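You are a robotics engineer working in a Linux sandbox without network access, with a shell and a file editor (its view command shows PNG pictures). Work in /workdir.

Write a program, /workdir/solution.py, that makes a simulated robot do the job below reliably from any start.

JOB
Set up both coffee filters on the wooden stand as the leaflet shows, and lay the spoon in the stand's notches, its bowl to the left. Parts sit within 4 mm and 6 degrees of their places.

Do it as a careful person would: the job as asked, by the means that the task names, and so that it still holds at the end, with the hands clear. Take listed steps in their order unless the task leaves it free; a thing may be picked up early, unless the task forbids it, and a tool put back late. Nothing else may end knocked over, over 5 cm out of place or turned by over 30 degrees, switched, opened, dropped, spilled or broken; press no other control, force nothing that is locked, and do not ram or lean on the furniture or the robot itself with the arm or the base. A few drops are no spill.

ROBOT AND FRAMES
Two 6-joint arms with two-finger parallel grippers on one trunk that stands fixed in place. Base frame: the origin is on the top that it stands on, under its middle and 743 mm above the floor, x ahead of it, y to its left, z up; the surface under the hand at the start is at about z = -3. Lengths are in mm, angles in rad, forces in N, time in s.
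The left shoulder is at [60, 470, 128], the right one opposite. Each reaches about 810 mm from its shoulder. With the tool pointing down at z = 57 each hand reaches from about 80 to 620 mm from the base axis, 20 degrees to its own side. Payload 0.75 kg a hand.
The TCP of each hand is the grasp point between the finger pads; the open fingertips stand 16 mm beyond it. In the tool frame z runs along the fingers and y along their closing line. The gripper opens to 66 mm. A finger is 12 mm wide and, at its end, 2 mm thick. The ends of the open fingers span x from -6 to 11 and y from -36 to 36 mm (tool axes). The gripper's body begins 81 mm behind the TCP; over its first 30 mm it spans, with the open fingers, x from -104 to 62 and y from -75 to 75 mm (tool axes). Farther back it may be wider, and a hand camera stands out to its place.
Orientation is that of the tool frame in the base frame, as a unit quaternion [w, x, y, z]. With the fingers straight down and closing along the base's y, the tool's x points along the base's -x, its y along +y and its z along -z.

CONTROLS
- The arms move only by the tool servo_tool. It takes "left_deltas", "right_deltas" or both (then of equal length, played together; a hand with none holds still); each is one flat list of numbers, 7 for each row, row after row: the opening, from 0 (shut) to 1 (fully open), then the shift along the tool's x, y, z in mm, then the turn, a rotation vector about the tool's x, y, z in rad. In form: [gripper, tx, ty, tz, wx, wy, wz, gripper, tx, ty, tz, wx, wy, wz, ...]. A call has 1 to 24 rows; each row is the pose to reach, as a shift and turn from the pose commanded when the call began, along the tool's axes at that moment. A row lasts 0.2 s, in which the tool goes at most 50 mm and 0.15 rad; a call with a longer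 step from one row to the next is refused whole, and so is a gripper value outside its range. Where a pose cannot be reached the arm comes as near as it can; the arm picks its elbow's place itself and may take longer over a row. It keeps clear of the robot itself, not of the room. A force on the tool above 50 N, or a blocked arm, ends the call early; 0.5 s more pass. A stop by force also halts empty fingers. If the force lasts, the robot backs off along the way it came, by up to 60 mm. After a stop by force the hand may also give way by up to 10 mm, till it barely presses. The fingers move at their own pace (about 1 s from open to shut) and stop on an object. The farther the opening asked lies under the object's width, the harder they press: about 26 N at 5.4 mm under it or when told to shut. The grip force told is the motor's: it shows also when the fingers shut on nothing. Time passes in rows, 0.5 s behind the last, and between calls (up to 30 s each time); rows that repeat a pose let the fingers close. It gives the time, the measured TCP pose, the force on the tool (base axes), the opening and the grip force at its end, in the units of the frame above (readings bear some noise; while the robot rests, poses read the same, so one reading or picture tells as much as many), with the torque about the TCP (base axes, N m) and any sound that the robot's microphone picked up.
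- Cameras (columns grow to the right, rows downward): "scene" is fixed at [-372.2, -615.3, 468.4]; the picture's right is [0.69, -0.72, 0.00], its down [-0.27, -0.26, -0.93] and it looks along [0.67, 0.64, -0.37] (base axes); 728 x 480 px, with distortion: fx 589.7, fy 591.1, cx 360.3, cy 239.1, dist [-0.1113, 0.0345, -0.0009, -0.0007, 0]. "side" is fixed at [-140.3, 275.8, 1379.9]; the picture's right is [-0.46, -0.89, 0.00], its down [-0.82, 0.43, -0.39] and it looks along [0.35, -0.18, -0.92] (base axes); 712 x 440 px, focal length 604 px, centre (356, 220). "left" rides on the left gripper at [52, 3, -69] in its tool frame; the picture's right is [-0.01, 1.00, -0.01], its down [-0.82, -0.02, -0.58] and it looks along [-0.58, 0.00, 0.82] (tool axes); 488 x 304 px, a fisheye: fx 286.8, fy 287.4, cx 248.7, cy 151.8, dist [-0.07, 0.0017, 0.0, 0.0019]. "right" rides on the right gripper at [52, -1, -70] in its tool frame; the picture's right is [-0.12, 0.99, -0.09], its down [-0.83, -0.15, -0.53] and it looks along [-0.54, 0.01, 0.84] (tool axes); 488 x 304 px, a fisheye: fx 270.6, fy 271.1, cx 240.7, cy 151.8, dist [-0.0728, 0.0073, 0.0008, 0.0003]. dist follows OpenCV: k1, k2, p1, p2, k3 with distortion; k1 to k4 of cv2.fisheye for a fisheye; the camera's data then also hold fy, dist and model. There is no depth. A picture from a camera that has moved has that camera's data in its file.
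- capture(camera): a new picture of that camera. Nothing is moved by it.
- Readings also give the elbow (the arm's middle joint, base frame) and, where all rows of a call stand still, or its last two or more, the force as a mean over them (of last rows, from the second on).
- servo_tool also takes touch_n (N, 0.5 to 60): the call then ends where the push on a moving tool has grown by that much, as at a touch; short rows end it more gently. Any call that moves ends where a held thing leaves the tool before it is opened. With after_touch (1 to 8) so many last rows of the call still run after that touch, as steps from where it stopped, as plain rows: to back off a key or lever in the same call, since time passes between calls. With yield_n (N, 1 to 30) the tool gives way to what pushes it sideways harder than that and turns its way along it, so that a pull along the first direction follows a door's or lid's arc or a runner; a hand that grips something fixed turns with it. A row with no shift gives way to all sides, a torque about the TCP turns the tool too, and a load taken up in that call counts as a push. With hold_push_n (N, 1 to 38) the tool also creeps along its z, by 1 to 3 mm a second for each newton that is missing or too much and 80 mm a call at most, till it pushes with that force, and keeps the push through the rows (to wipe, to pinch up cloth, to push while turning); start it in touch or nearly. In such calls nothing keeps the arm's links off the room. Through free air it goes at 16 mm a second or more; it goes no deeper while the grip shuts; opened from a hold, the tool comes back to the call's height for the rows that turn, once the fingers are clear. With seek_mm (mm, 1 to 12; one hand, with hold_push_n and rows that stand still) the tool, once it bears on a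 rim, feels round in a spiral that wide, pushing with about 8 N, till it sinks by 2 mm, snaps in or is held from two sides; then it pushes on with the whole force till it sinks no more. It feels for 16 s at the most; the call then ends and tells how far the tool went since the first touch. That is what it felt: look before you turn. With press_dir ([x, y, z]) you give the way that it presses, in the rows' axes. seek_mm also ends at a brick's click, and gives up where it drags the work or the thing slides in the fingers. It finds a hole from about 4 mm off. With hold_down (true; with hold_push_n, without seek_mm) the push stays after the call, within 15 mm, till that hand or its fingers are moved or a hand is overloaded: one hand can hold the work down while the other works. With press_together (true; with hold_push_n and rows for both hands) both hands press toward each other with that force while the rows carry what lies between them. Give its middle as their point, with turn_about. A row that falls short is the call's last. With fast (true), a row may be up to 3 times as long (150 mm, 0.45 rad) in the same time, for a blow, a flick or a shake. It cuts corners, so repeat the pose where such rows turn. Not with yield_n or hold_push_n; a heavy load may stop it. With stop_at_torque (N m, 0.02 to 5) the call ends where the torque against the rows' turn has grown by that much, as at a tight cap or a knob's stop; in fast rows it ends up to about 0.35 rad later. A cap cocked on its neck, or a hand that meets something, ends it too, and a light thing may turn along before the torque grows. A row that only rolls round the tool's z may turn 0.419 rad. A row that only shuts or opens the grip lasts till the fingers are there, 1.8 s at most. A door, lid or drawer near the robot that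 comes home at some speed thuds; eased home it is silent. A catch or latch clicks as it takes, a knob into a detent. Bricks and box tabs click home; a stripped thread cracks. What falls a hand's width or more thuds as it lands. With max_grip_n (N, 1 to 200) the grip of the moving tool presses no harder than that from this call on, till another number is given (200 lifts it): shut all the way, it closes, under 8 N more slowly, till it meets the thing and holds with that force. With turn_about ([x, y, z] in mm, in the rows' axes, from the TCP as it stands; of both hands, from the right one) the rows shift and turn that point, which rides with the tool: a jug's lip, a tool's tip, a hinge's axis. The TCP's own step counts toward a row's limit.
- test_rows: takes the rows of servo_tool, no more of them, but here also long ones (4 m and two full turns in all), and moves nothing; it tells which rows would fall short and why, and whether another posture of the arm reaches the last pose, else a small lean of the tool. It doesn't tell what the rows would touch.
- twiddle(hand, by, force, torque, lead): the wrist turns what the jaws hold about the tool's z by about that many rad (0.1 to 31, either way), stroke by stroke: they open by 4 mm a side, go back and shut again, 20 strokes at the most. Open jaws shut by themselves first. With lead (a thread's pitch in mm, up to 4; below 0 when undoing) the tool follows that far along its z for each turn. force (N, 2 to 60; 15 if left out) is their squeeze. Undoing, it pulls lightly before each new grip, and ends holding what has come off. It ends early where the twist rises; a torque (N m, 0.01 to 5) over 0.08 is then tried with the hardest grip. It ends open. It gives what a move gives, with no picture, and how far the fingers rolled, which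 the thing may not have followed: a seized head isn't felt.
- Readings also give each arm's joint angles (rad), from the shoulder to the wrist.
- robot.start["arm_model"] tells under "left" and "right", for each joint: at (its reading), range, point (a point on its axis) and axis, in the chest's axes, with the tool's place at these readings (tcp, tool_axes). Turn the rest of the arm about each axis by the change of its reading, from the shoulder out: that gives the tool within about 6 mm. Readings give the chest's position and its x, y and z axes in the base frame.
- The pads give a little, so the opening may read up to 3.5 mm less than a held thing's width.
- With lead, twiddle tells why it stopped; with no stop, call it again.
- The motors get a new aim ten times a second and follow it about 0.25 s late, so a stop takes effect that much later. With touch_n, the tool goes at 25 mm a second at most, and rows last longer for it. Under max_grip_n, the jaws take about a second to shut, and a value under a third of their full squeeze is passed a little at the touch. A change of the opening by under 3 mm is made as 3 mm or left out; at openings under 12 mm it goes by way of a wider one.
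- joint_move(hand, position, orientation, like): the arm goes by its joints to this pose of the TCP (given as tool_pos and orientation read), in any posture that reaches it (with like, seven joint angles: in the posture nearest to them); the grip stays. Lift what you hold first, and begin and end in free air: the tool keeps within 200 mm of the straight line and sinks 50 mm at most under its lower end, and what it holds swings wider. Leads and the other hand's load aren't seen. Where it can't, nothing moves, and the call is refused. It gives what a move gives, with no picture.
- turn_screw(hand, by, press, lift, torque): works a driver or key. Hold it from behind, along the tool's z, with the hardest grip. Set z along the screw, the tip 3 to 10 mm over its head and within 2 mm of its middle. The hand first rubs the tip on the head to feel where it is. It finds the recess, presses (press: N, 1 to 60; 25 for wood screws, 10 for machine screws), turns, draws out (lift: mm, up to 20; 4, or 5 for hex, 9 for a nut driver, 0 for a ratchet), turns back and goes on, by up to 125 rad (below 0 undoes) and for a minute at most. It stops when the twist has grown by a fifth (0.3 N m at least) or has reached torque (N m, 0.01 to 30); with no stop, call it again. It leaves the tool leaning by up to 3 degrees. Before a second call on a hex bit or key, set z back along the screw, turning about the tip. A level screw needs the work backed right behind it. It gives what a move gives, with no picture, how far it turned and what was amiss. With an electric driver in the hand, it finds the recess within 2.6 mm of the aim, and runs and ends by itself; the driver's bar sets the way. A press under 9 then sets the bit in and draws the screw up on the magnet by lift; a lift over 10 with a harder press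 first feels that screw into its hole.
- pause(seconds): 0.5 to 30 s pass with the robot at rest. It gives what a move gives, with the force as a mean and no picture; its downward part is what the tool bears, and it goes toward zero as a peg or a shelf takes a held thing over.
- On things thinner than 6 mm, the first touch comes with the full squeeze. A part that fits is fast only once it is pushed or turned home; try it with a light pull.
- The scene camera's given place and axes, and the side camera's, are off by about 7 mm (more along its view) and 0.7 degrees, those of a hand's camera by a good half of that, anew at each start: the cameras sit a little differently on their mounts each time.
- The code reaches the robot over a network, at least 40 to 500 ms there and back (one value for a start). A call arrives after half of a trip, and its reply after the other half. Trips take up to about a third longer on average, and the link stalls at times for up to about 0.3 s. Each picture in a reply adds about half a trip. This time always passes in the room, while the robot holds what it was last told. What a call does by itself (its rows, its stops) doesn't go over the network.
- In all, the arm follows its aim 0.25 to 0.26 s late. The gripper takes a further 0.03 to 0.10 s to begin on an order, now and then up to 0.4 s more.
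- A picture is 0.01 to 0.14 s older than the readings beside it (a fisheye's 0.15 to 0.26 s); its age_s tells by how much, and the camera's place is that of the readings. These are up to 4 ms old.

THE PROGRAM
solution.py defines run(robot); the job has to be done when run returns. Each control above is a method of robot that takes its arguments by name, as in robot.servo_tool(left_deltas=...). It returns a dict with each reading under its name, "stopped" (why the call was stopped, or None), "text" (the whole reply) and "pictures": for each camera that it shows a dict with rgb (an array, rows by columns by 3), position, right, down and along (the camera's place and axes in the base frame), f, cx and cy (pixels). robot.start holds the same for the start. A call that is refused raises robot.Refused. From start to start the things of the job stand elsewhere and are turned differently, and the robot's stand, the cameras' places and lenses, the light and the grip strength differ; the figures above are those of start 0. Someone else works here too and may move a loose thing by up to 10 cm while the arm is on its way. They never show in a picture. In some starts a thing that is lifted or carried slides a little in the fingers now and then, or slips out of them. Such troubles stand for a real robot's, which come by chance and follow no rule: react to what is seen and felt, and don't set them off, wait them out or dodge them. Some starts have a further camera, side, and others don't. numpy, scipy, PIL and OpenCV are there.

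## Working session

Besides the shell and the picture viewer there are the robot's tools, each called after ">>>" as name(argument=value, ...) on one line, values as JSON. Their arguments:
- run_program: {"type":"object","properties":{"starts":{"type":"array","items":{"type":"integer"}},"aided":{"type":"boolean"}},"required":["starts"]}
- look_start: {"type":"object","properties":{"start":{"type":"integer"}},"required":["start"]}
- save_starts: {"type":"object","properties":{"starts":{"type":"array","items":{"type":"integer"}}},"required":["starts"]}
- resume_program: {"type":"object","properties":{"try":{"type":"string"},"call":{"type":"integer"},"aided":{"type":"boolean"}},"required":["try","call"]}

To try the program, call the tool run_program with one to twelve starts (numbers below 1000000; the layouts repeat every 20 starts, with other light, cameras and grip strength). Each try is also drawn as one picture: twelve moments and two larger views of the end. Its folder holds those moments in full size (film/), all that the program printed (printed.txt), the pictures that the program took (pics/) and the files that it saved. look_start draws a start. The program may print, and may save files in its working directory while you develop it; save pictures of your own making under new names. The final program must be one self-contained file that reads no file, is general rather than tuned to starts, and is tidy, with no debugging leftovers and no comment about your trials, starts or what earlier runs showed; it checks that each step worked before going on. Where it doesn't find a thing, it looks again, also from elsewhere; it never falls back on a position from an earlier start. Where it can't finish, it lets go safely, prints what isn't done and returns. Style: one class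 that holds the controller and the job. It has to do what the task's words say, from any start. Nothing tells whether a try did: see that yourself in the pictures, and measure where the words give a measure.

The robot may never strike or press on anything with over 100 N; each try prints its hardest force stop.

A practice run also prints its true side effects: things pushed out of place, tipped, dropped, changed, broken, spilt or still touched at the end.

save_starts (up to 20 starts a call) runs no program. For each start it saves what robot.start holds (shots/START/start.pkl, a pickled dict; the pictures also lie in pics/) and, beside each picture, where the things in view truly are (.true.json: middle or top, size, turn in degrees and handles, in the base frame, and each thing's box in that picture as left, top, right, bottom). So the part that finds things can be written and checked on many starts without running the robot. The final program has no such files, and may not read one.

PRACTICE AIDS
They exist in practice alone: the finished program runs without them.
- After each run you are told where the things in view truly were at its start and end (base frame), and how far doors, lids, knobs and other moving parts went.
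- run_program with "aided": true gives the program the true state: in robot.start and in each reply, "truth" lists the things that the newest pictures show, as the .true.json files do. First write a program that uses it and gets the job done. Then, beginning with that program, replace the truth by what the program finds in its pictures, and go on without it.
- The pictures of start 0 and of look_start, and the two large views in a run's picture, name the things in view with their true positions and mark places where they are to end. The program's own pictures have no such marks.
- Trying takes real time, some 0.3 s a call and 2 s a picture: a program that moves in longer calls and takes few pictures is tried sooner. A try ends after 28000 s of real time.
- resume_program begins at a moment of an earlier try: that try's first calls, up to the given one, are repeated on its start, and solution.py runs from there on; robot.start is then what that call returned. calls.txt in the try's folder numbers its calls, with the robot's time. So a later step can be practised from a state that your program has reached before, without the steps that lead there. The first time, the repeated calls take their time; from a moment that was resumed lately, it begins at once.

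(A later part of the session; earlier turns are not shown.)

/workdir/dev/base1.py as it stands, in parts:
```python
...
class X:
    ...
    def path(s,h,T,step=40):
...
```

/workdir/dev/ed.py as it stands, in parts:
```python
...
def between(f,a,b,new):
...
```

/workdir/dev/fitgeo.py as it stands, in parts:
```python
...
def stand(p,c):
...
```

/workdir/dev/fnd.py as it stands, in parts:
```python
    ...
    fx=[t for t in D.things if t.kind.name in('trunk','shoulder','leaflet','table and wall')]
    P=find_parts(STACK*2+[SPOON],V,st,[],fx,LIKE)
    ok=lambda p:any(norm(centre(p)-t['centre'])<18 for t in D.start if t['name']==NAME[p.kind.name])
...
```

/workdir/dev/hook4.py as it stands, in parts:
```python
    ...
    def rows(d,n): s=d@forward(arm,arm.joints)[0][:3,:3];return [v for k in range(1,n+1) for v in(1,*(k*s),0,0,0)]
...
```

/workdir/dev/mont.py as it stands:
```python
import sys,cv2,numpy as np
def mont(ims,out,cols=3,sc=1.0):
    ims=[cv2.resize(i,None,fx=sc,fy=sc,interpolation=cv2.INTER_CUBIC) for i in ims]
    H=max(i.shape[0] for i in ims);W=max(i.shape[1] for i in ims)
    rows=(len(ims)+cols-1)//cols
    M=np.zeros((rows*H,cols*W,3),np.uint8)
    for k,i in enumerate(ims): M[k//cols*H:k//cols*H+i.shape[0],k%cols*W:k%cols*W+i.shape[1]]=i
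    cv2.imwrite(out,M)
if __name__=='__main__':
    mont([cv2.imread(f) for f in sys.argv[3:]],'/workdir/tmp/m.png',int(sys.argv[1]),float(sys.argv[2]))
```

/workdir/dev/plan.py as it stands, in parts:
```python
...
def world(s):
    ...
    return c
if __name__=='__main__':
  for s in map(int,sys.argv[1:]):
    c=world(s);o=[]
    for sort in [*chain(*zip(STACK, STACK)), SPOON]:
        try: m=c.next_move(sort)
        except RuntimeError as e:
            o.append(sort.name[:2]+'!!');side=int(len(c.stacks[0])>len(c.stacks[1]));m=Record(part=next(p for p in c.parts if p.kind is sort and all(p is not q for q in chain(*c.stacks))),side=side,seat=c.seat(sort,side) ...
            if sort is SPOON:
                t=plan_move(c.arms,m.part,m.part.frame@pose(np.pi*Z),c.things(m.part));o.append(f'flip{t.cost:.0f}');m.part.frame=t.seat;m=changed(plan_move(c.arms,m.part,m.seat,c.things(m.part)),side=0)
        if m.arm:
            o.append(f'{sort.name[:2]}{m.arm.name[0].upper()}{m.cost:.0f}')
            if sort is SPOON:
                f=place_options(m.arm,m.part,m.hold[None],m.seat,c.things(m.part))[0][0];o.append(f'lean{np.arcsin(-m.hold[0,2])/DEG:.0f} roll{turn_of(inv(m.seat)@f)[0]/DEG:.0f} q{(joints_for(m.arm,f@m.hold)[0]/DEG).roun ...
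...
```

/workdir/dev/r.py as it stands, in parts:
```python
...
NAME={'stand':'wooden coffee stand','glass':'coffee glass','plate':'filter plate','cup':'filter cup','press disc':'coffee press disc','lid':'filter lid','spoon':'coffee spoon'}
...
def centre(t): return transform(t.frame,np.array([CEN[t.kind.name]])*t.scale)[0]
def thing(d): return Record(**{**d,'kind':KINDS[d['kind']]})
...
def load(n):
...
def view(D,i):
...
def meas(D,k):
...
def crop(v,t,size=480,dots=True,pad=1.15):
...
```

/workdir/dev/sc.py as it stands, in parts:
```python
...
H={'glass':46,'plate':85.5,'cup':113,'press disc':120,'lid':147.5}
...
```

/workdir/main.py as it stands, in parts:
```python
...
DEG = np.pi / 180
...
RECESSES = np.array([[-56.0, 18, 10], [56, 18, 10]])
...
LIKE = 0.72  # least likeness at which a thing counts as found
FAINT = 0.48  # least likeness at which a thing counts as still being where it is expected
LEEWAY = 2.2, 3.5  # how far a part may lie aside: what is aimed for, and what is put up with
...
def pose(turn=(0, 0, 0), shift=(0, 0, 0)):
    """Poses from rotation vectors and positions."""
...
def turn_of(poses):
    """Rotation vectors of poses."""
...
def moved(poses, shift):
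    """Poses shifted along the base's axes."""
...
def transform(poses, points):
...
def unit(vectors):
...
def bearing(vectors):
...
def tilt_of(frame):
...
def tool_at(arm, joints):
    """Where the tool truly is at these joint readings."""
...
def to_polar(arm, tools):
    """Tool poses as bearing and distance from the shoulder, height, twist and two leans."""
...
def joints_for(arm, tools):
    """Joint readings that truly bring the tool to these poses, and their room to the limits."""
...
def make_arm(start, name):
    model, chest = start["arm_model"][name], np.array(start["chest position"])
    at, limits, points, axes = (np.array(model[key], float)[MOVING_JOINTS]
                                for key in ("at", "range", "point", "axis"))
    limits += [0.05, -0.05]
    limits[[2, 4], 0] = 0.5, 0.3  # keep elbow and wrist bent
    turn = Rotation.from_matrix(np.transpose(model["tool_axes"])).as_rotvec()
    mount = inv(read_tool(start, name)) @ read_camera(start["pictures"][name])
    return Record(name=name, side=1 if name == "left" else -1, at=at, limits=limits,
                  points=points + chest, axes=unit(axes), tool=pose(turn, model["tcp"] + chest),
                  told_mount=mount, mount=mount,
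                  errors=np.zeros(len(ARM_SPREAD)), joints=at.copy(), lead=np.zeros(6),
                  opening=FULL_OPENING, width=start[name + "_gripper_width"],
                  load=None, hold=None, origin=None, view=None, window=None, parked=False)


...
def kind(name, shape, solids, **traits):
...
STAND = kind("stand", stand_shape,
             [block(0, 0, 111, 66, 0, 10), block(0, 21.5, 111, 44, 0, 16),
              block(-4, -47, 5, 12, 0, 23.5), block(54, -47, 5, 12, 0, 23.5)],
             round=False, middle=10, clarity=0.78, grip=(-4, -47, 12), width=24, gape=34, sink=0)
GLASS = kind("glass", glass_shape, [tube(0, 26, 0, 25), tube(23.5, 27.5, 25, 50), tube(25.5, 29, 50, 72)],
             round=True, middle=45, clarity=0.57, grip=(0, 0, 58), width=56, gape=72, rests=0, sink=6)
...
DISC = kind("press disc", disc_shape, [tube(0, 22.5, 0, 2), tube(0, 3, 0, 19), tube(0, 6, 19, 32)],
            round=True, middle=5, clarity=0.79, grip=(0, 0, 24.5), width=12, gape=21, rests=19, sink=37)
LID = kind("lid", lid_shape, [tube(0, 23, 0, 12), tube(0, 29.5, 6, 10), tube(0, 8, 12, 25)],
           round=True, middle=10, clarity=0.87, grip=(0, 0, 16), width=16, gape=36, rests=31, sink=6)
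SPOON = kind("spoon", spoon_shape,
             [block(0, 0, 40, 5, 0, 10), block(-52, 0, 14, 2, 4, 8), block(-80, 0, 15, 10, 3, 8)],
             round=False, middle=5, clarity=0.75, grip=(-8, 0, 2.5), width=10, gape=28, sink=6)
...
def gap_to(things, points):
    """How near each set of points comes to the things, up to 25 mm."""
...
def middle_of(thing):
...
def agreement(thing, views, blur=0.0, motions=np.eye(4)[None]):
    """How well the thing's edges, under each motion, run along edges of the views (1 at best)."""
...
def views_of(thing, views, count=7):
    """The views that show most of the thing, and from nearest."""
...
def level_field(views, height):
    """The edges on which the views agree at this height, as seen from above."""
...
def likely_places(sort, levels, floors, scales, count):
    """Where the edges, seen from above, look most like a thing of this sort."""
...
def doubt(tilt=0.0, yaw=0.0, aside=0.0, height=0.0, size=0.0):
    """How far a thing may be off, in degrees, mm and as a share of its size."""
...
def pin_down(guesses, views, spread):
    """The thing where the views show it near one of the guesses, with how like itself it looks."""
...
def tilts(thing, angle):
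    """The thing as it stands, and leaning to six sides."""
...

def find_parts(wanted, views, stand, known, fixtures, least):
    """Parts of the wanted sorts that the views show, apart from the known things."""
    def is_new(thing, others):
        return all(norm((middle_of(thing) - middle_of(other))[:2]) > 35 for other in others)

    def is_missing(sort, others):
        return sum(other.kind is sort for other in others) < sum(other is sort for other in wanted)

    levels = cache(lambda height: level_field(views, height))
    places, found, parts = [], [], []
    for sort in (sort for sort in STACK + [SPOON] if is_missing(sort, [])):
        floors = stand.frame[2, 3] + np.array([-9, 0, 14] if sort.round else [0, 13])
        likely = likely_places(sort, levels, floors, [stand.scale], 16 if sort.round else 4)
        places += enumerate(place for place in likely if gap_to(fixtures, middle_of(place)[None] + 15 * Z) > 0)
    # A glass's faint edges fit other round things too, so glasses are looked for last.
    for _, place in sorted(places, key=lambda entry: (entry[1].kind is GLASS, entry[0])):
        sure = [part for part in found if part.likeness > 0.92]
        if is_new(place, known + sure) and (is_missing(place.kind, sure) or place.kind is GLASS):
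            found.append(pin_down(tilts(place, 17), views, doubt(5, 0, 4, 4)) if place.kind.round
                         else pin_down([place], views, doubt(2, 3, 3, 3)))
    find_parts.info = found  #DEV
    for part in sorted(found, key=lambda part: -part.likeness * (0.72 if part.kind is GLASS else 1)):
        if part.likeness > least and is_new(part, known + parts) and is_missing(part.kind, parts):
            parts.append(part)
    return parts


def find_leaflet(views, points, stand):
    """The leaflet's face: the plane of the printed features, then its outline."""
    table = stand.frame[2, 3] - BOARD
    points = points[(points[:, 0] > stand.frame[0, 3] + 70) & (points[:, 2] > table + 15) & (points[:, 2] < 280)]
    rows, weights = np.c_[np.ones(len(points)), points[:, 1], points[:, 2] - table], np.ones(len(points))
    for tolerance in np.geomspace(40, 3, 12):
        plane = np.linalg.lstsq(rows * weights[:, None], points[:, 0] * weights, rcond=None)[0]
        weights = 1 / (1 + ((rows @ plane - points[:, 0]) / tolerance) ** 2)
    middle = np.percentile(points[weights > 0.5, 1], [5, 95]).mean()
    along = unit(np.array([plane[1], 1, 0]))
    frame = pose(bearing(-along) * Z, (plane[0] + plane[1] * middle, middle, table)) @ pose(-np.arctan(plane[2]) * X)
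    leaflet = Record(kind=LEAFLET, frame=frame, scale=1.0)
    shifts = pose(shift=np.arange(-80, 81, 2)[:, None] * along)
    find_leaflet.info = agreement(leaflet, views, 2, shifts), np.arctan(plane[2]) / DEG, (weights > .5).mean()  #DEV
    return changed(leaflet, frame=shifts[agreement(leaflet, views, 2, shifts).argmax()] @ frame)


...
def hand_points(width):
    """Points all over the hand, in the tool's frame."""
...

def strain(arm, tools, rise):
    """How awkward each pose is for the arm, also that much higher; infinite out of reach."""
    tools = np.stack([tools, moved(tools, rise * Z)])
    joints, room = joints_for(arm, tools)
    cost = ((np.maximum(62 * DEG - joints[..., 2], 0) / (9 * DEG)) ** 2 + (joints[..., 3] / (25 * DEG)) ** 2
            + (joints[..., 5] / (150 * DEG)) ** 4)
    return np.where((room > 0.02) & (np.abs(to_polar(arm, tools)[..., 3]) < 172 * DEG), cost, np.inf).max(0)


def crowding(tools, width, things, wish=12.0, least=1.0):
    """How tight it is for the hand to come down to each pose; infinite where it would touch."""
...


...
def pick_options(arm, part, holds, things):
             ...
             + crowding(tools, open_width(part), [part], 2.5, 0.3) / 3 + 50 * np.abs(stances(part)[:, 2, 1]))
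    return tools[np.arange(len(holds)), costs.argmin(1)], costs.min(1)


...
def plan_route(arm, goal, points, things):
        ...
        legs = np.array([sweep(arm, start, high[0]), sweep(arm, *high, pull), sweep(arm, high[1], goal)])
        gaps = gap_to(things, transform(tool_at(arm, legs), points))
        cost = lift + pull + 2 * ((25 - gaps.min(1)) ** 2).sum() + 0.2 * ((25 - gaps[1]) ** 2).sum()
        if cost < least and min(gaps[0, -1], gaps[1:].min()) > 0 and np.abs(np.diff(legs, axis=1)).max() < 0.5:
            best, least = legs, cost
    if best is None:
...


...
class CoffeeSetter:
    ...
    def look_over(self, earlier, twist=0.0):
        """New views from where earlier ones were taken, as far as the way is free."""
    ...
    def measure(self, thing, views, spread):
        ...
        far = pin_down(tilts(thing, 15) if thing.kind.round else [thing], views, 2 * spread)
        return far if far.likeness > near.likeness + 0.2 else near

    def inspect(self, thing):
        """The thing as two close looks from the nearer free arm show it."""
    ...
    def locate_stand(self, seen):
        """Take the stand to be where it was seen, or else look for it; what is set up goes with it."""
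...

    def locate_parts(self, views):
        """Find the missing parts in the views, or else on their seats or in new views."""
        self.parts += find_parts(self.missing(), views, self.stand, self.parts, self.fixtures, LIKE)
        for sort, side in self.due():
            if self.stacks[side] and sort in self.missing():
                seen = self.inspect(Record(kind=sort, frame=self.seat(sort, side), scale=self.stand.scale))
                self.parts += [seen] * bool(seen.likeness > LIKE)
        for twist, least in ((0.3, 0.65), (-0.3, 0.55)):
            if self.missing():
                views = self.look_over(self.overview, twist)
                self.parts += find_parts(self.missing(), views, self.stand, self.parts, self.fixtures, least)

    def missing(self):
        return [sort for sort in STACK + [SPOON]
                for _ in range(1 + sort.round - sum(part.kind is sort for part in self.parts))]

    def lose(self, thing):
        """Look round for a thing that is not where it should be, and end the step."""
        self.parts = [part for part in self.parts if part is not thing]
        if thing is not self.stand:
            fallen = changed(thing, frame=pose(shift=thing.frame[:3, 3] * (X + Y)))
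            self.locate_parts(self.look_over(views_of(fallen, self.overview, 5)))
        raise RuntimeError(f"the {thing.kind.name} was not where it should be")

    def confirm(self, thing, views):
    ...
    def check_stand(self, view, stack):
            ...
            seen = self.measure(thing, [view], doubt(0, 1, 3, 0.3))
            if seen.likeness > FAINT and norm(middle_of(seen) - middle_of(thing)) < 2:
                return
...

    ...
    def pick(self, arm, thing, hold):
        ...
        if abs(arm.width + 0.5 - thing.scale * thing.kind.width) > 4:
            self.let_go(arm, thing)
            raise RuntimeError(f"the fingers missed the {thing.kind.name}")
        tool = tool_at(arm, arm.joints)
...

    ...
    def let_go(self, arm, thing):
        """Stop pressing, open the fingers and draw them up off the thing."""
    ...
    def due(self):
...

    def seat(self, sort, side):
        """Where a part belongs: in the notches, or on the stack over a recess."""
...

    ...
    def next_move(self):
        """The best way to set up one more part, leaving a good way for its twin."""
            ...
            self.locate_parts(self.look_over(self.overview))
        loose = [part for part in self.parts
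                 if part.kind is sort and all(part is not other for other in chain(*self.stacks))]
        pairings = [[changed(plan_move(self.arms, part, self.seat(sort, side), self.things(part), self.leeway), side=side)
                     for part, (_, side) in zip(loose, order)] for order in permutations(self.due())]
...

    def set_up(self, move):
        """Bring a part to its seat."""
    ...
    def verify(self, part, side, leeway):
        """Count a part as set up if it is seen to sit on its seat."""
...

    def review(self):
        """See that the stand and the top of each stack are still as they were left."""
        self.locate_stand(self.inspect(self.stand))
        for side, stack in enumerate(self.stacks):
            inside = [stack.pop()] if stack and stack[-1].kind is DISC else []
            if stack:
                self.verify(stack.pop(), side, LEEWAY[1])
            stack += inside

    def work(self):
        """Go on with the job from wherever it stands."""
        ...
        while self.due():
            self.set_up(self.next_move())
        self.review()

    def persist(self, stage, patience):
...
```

```bash
cd /workdir; ./lg 27_27 1245 1300 | grep -E "PICK|meas lid" | head -4; cd dev; cat > lm.py <<'E'
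from r import *
ims=[]
for n,ids,near in (('27_27',range(129,161),None),('27_20',range(32),(104,-159))):
    D=load(n);V=[view(D,i) for i in ids];st=next(t for t in D.things if t.kind is STAND)
    TT={tuple(t['centre']):t for v in V for t in v.truth if t['name']==NAME['lid']};S=next(t for t in D.start if t['name']==NAME['stand']);off=centre(st)-S['centre']
    fx=[t for t in D.things if t.kind.name in('trunk','shoulder','leaflet','table and wall')]
    levels=cache(lambda h:level_field(V,h));L=likely_places(LID,levels,st.frame[2,3]+np.array([-9,0,14]),[st.scale],30)
    for c,t in TT.items():
        g=Record(kind=LID,scale=st.scale,frame=pose(shift=c+off-12.5*Z));f=pin_down(tilts(g,17),V,doubt(5,0,4,4))
        print(n,c,t['tilt'],f'like {f.likeness:.2f} tilt {tilt_of(f.frame)/DEG:.0f}',[(k,round(float(p.first),2),(p.frame-f.frame)[:3,3].round()) for k,p in enumerate(L) if norm((p.frame-f.frame)[:2,3])<25],'first',np.round([p.first for p in L[:17:4]],2).tolist())
        if near is None or norm(np.array(c[:2])-near)<20: ims+=[crop(v,f,240,pad=1.8) for v in views_of(f,V)[:4]]
mont(ims,'/workdir/tmp/m.png',4)
E
python3 lm.py
```

```text
27_27 (223.0, 308.0, 14.0) 0 like 1.01 tilt 0 [(0, 0.58, array([ 0., -1.,  2.]))] first [0.58, 0.21, 0.17, 0.17, 0.15]
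27_27 (383.0, -65.0, 160.0) 17 like 0.93 tilt 17 [(16, 0.15, array([   7.,   18., -132.]))] first [0.58, 0.21, 0.17, 0.17, 0.15]
27_20 (226.0, 145.0, 19.0) 0 like 0.68 tilt 2 [(2, 0.41, array([ 1., -2.,  3.]))] first [0.66, 0.33, 0.27, 0.22, 0.2]
27_20 (104.0, -159.0, 9.0) 0 like 1.04 tilt 1 [(0, 0.66, array([-1., -0.,  2.]))] first [0.66, 0.33, 0.27, 0.22, 0.2]
```

View /workdir/tmp/m.png

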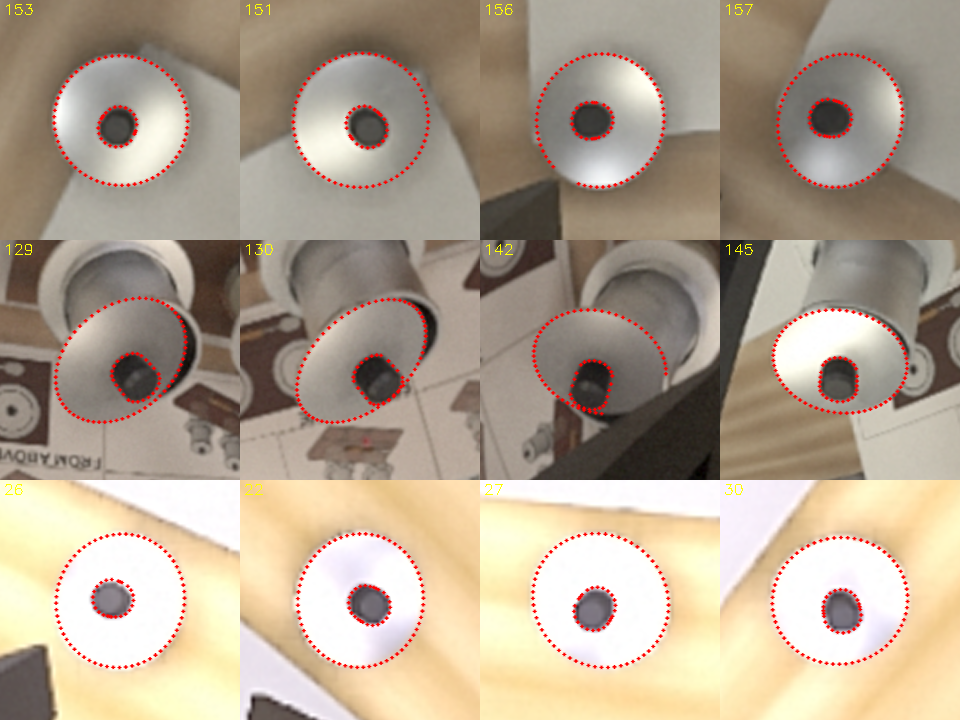

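```bash
cd /workdir/dev; cat > sg.py <<'E'
from r import *
from sc import H
from collections import defaultdict
R=defaultdict(list)
for f in sorted(f for n in sys.argv[1:] for f in glob.glob(f'/workdir/runs/{int(n):03d}_*')):
    n=f[14:17]+'_'+f.split('start')[-1];D=load(n);T=D.end
    S=next(t for t in T if t['name']==NAME['stand']);st=next(t for t in D.things if t.kind is STAND);s=S['size'][0]/220;F=inv(pose(S['yaw']*DEG*Z,np.array(S['centre'])-12*s*Z))
    for k in list(H)+['spoon']:
        for t in T:
            if t['name']!=NAME[k]: continue
            p=transform(F,np.array([t['centre']]))[0];e=p-s*(np.array([-2.5,-47,22.5]) if k=='spoon' else np.r_[RECESSES[int(p[0]>0),:2],H[k]])
            if norm(e)<5: R[k].append(e)
            if k=='spoon' and norm(e)<5:
                sp=next(t for t in D.things if t.kind is SPOON);R['spoon seen'].append(transform(inv(st.frame),centre(sp)[None])[0]-s*np.array([-2.5,-47,22.5]))
for k in R: a=np.array(R[k]);print(k,len(a),a.mean(0),a.std(0),np.abs(a).max(0))
E
python3 sg.py 26 27; ls ../start0/pics; python3 -c "
import json;d=json.load(open('/workdir/start0/pics/000_side.json'));print(d.keys())
d=json.load(open('/workdir/shots/0/pics/000_side.true.json'));print(d.keys())"
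```

```text
glass 38 [ 0.2 -0.4 -0.1] [0.8 0.8 0.4] [1.6 1.9 1. ]
plate 37 [ 0.2 -0.2  0.1] [0.8 0.9 0.4] [2.3 1.7 0.8]
cup 35 [ 0.3  0.1 -0.1] [0.9 1.1 0.4] [2.3 2.9 1. ]
press disc 32 [0.3 0.3 0.1] [1.2 1.1 0.4] [3.3 2.3 0.7]
lid 30 [0.5 0.3 0. ] [1.  0.8 0.4] [2.4 1.9 0.6]
spoon 14 [0.2 1.  0.6] [1.4 0.6 0.4] [2.1 1.9 1.1]
spoon seen 14 [0.1 0.7 0.7] [1.2 0.5 0.5] [2.3 1.5 1.8]
000_left.json
000_left.png
000_right.json
000_right.png
000_scene.json
000_scene.png
000_side.json
000_side.png
dict_keys(['position', 'right', 'down', 'along', 'f', 'cx', 'cy', 'age_s'])
dict_keys(['time_s', 'things'])
```

```bash
cd /workdir && cp -r src tmp/src_027 && cat > tmp/e.py <<'E'
import sys;sys.path.insert(0,'dev');from ed import *
# self-collision
sub(G,'''    limits[[2, 4], 0] = 0.5, 0.3  # keep elbow and wrist bent
''','''    limits[[2, 4], 0] = 0.5, 0.3  # keep elbow and wrist bent
    limits[2, 1] = 2.73  # and the wrist off the shoulder
''')
between(P,'def strain(','def crowding(','''def own_room(arm, tools):
    """How far the hand stays outside the zone that the arm keeps free round its shoulder."""
    points = hand_points(0)
    hand = transform(tools, points[points[:, 0] < 30]) - arm.points[1]
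    return np.hypot(norm(hand[..., :2], axis=-1), np.maximum(hand[..., 2] - 50, 0)).min(-1) - 112


def strain(arm, tools, rise):
    """How awkward each pose is for the arm, also that much higher; infinite out of reach."""
    tools = np.stack([tools, moved(tools, rise * Z)])
    joints, room = joints_for(arm, tools)
    free = own_room(arm, tools[0])
    cost = ((np.maximum(62 * DEG - joints[..., 2], 0) / (9 * DEG)) ** 2 + (joints[..., 3] / (25 * DEG)) ** 2
            + (joints[..., 5] / (150 * DEG)) ** 4 + (np.maximum(24 - free, 0) / 7) ** 2)
    possible = (room > 0.02) & (free > 0) & (np.abs(to_polar(arm, tools)[..., 3]) < 172 * DEG)
    return np.where(possible, cost, np.inf).max(0)


''')
sub(P,'''    return tools[np.arange(len(holds)), costs.argmin(1)], costs.min(1)
''','''    for miss in arm.misses:
        costs += 15 * (norm((tools - miss)[..., :3, 3], axis=-1) < 20) * (norm(turn_of(tools @ inv(miss)), axis=-1) < 0.3)
    return tools[np.arange(len(holds)), costs.argmin(1)], costs.min(1)
''')
sub(G,'window=None, parked=False)','window=None, parked=False, misses=[])')
sub(C,'''            self.let_go(arm, thing)
            raise RuntimeError(f"the fingers missed''','''            arm.misses.append(thing.frame @ hold)
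            self.let_go(arm, thing)
            raise RuntimeError(f"the fingers missed''')
sub(P,'''        if cost < least and min(gaps[0, -1], gaps[1:].min()) > 0 and np.abs(np.diff(legs, axis=1)).max() < 0.5:
''','''        cost += 30 * max(-own_room(arm, tools).min(), 0)
        free = gaps[1].min() > min(gaps[0, -1] - 1, 0) and gaps[2].min() > 0
        if cost < least and free and np.abs(np.diff(legs, axis=1)).max() < 0.5:
''')
sub(P,'''        gaps = gap_to(things, transform(tool_at(arm, legs), points))
''','''        tools = tool_at(arm, legs)
        gaps = gap_to(things, transform(tools, points))
''')
# leaflet
between(N,'    rows, weights = np.c_[np.ones(len(points)), points[:, 1]','    along = unit(','''    rows = np.c_[np.ones(len(points)), points[:, 1], points[:, 2] - table]
    trios = np.random.default_rng(0).integers(len(points), size=(300, 3))
    planes = (np.linalg.pinv(rows[trios]) @ points[trios, :1])[..., 0]
    near = np.abs(planes[planes[:, 2] > 0.25] @ rows.T - points[:, 0]) < 4  # unlike the wall, it leans back
    printed = near[near.sum(1).argmax()]
    plane = np.linalg.lstsq(rows[printed], points[printed, 0], rcond=None)[0]
    middle = np.percentile(points[printed, 1], [5, 95]).mean()
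''')
sub(N,'''    find_leaflet.info = agreement(leaflet, views, 2, shifts), np.arctan(plane[2]) / DEG, (weights > .5).mean()  #DEV
''','')
sub(C,'''            if seen.likeness > FAINT and norm(middle_of(seen) - middle_of(thing)) < 2:''','''            if seen.likeness > 0.3 and norm(middle_of(seen) - middle_of(thing)) < 4.5:''')
sub(C,'far.likeness > near.likeness + 0.2 else','far.likeness > min(near.likeness + 0.2, 0.86) else')
E
python3 tmp/e.py && ./mk dev/log.py && cd dev && python3 - <<'E'
from r import *
for f in sorted(glob.glob('/workdir/tmp/pts_*.npy')):
    n=f[17:-4];D=load(n);V=[view(D,i) for i in range(32)];st=thing(D.meas[0]['prior']);L=find_leaflet(V,np.load(f),st);T=next(t for t in D.start if 'leaflet' in t['name'])
    print(n,transform(inv(pose(bearing(L.frame[:3,0])*Z,L.frame[:3,3])),np.array([T['centre']]))[0,:2].round(),f"{bearing(L.frame[:3,0])/DEG-T['yaw']:.0f} {tilt_of(L.frame)/DEG:.0f}",end=' | ')
E
```

```text
25_13 [-4. 96.] -1 30 | 25_6 [-4. 96.] 0 30 | 25_9 [ -3. 102.] -0 30 | 26_11 [  4. 102.] 0 30 | 26_12 [ -1. 101.] 0 31 | 26_14 [ -5. 101.] -1 30 | 26_16 [ 2. 99.] 1 30 | 26_17 [-1. 93.] -0 30 | 26_18 [ 0. 95.] -0 30 | 26_2 [ -3. 101.] -0 30 | 27_19 [ 3. 97.] 0 30 | 27_20 [  3. 106.] 0 30 | 27_21 [ 0. 97.] -0 30 | 27_23 [ 3. 98.] 1 30 | 27_24 [-0. 99.] -1 30 | 27_25 [ -4. 103.] -0 30 | 27_27 [-7. 95.] -0 30 | 27_28 [-3. 92.] -0 30 | 27_30 [ 0. 93.] -0 30 | 27_35 [-2. 97.] -0 30 | 27_39 [ 3. 99.] 0 30 | 
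```

```bash
cd /workdir && cat > tmp/e.py <<'E'
import sys;sys.path.insert(0,'dev');from ed import *
between(N,'def find_parts(','    def is_missing','''def is_apart(thing, others):
    return all(norm((middle_of(thing) - middle_of(other))[:2]) > 35 for other in others)


def find_parts(wanted, views, stand, known, fixtures):
    """What looks like the wanted sorts of parts, apart from the known things; the likeliest first."""
''')
sub(N,'places, found, parts = [], [], []','places, found = [], []')
sub(N,'if is_new(place, known + sure)','if is_apart(place, known + sure)')
between(N,'    find_parts.info = found','def find_leaflet','''    return sorted((part for part in found if part.likeness > 0.55),
                  key=lambda part: (part.likeness < LIKE, -part.likeness * (0.72 if part.kind is GLASS else 1)))


''')
between(C,'    def locate_parts(','    def missing(','''    def locate_parts(self, views):
        """Find the missing parts in the views, or else on their seats or in new views."""
        self.spot(views, LIKE)
        for sort, side in self.due():
            if self.stacks[side] and not self.is_covered(side):
                self.consider(Record(kind=sort, frame=self.seat(sort, side), scale=self.stand.scale, likeness=0), LIKE)
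        for twist, least in ((0.3, 0.65), (-0.3, 0.58)):
            if self.missing():
                self.spot(self.look_over(self.overview, twist), least)

    def spot(self, views, least):
        for part in find_parts(self.missing(), views, self.stand, self.parts, self.fixtures):
            if is_apart(part, self.parts):
                self.consider(part, least)

    def consider(self, part, least):
        """Count a missing part as found; a doubtful one only if close looks bear it out."""
        if part.kind in self.missing():
            with suppress(RuntimeError):
                seen = part if part.likeness > LIKE else self.inspect(part)
                if seen.likeness > least:
                    self.parts.append(seen)

''')
sub(C,'''    def seat(self, sort, side):''','''    def loose(self):
        return [part for part in self.parts if all(part is not other for other in chain(*self.stacks))]

    def is_covered(self, side):
        """Whether a part that does not yet count as set up lies on the stack."""
        return not is_apart(self.stacks[side][-1], self.loose())

    def seat(self, sort, side):''')
sub(C,'''        loose = [part for part in self.parts
                 if part.kind is sort and all(part is not other for other in chain(*self.stacks))]
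''','''        loose = [part for part in self.loose() if part.kind is sort]
''')
between(C,'    def review(self):','    def work(','''    def review(self):
        """See that the stand and the top of each stack are still as they were left."""
        self.locate_stand(self.inspect(self.stand))
        for side, stack in enumerate(self.stacks):
            if stack and not self.is_covered(side):
                inside = [stack.pop()] if stack[-1].kind is DISC else []
                self.verify(stack.pop(), side, min(self.leeway + 0.6, LEEWAY[1]))
                stack += inside

''')
sub(C,'''            self.set_up(self.next_move())
        self.review()
''','''            move = self.next_move()
            self.set_up(move)
            if move.part.kind is DISC and self.due()[0][0] is LID:  # the fingers may have pushed a cup
                self.review()
        self.review()
''')
E
python3 tmp/e.py && ./mk dev/log.py && cd dev && python3 - <<'E'
s=open('plan.py').read()
s=s[:s.index("if __name__")]+'''if __name__=='__main__':
  for s in map(int,sys.argv[1:]):
    c=world(s);o=[];t0=time.time()
    if c.stand.frame[0,1]<0: c.stand.frame=c.stand.frame@pose(np.pi*Z)
    while c.due():
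        try: m=c.next_move()
        except RuntimeError as e: o.append('!!'+str(e));break
        t=m.part.frame@m.hold;f=own_room(m.arm,t)
        if m.cost>14 or f<20: o.append(f'{m.part.kind.name[:2]}{m.arm.name[0].upper()}{m.cost:.0f}'+f'/p{to_polar(m.arm,t)[5]/DEG:.0f}'+(f'/f{f:.0f}' if f<20 else ''))
        m.part.frame=m.seat;c.stacks[m.side].append(m.part)
    print(s,f'{time.time()-t0:.0f}s',' '.join(o),flush=True)
'''
open('plan.py','w').write(s)
s=open('fnd.py').read().replace(',fx,LIKE)',',fx);find_parts.info=P;Q=[]\n    for p in P:\n        if is_apart(p,Q) and sum(q.kind is p.kind for q in Q)<1+p.kind.round: Q.append(p)\n    P=Q');open('fnd.py','w').write(s)
E
(python3 plan.py 0 1 2 3 4 5 6 7 8 9 > ../tmp/f1.txt & python3 plan.py 10 11 12 13 14 15 16 17 18 19 > ../tmp/f2.txt; wait); cat ../tmp/f1.txt ../tmp/f2.txt
```

```text
0 40s 
1 37s 
2 38s 
3 35s 
4 39s 
5 33s 
6 35s 
7 38s 
8 37s prL12/p14/f15
9 38s 
10 40s prL15/p-28
11 39s 
12 39s 
13 38s prL7/p7/f13
14 40s 
15 34s 
16 35s 
17 34s 
18 35s 
19 37s 
```

```bash
cd /workdir; ./mk dev/log.py; ls runs/027_start39; ls runs | head -3
```

```text
calls.txt
film
film.png
log.txt
meas.pkl
pics
printed.txt
solution.py
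003_start10
004_start0
005_start0
```

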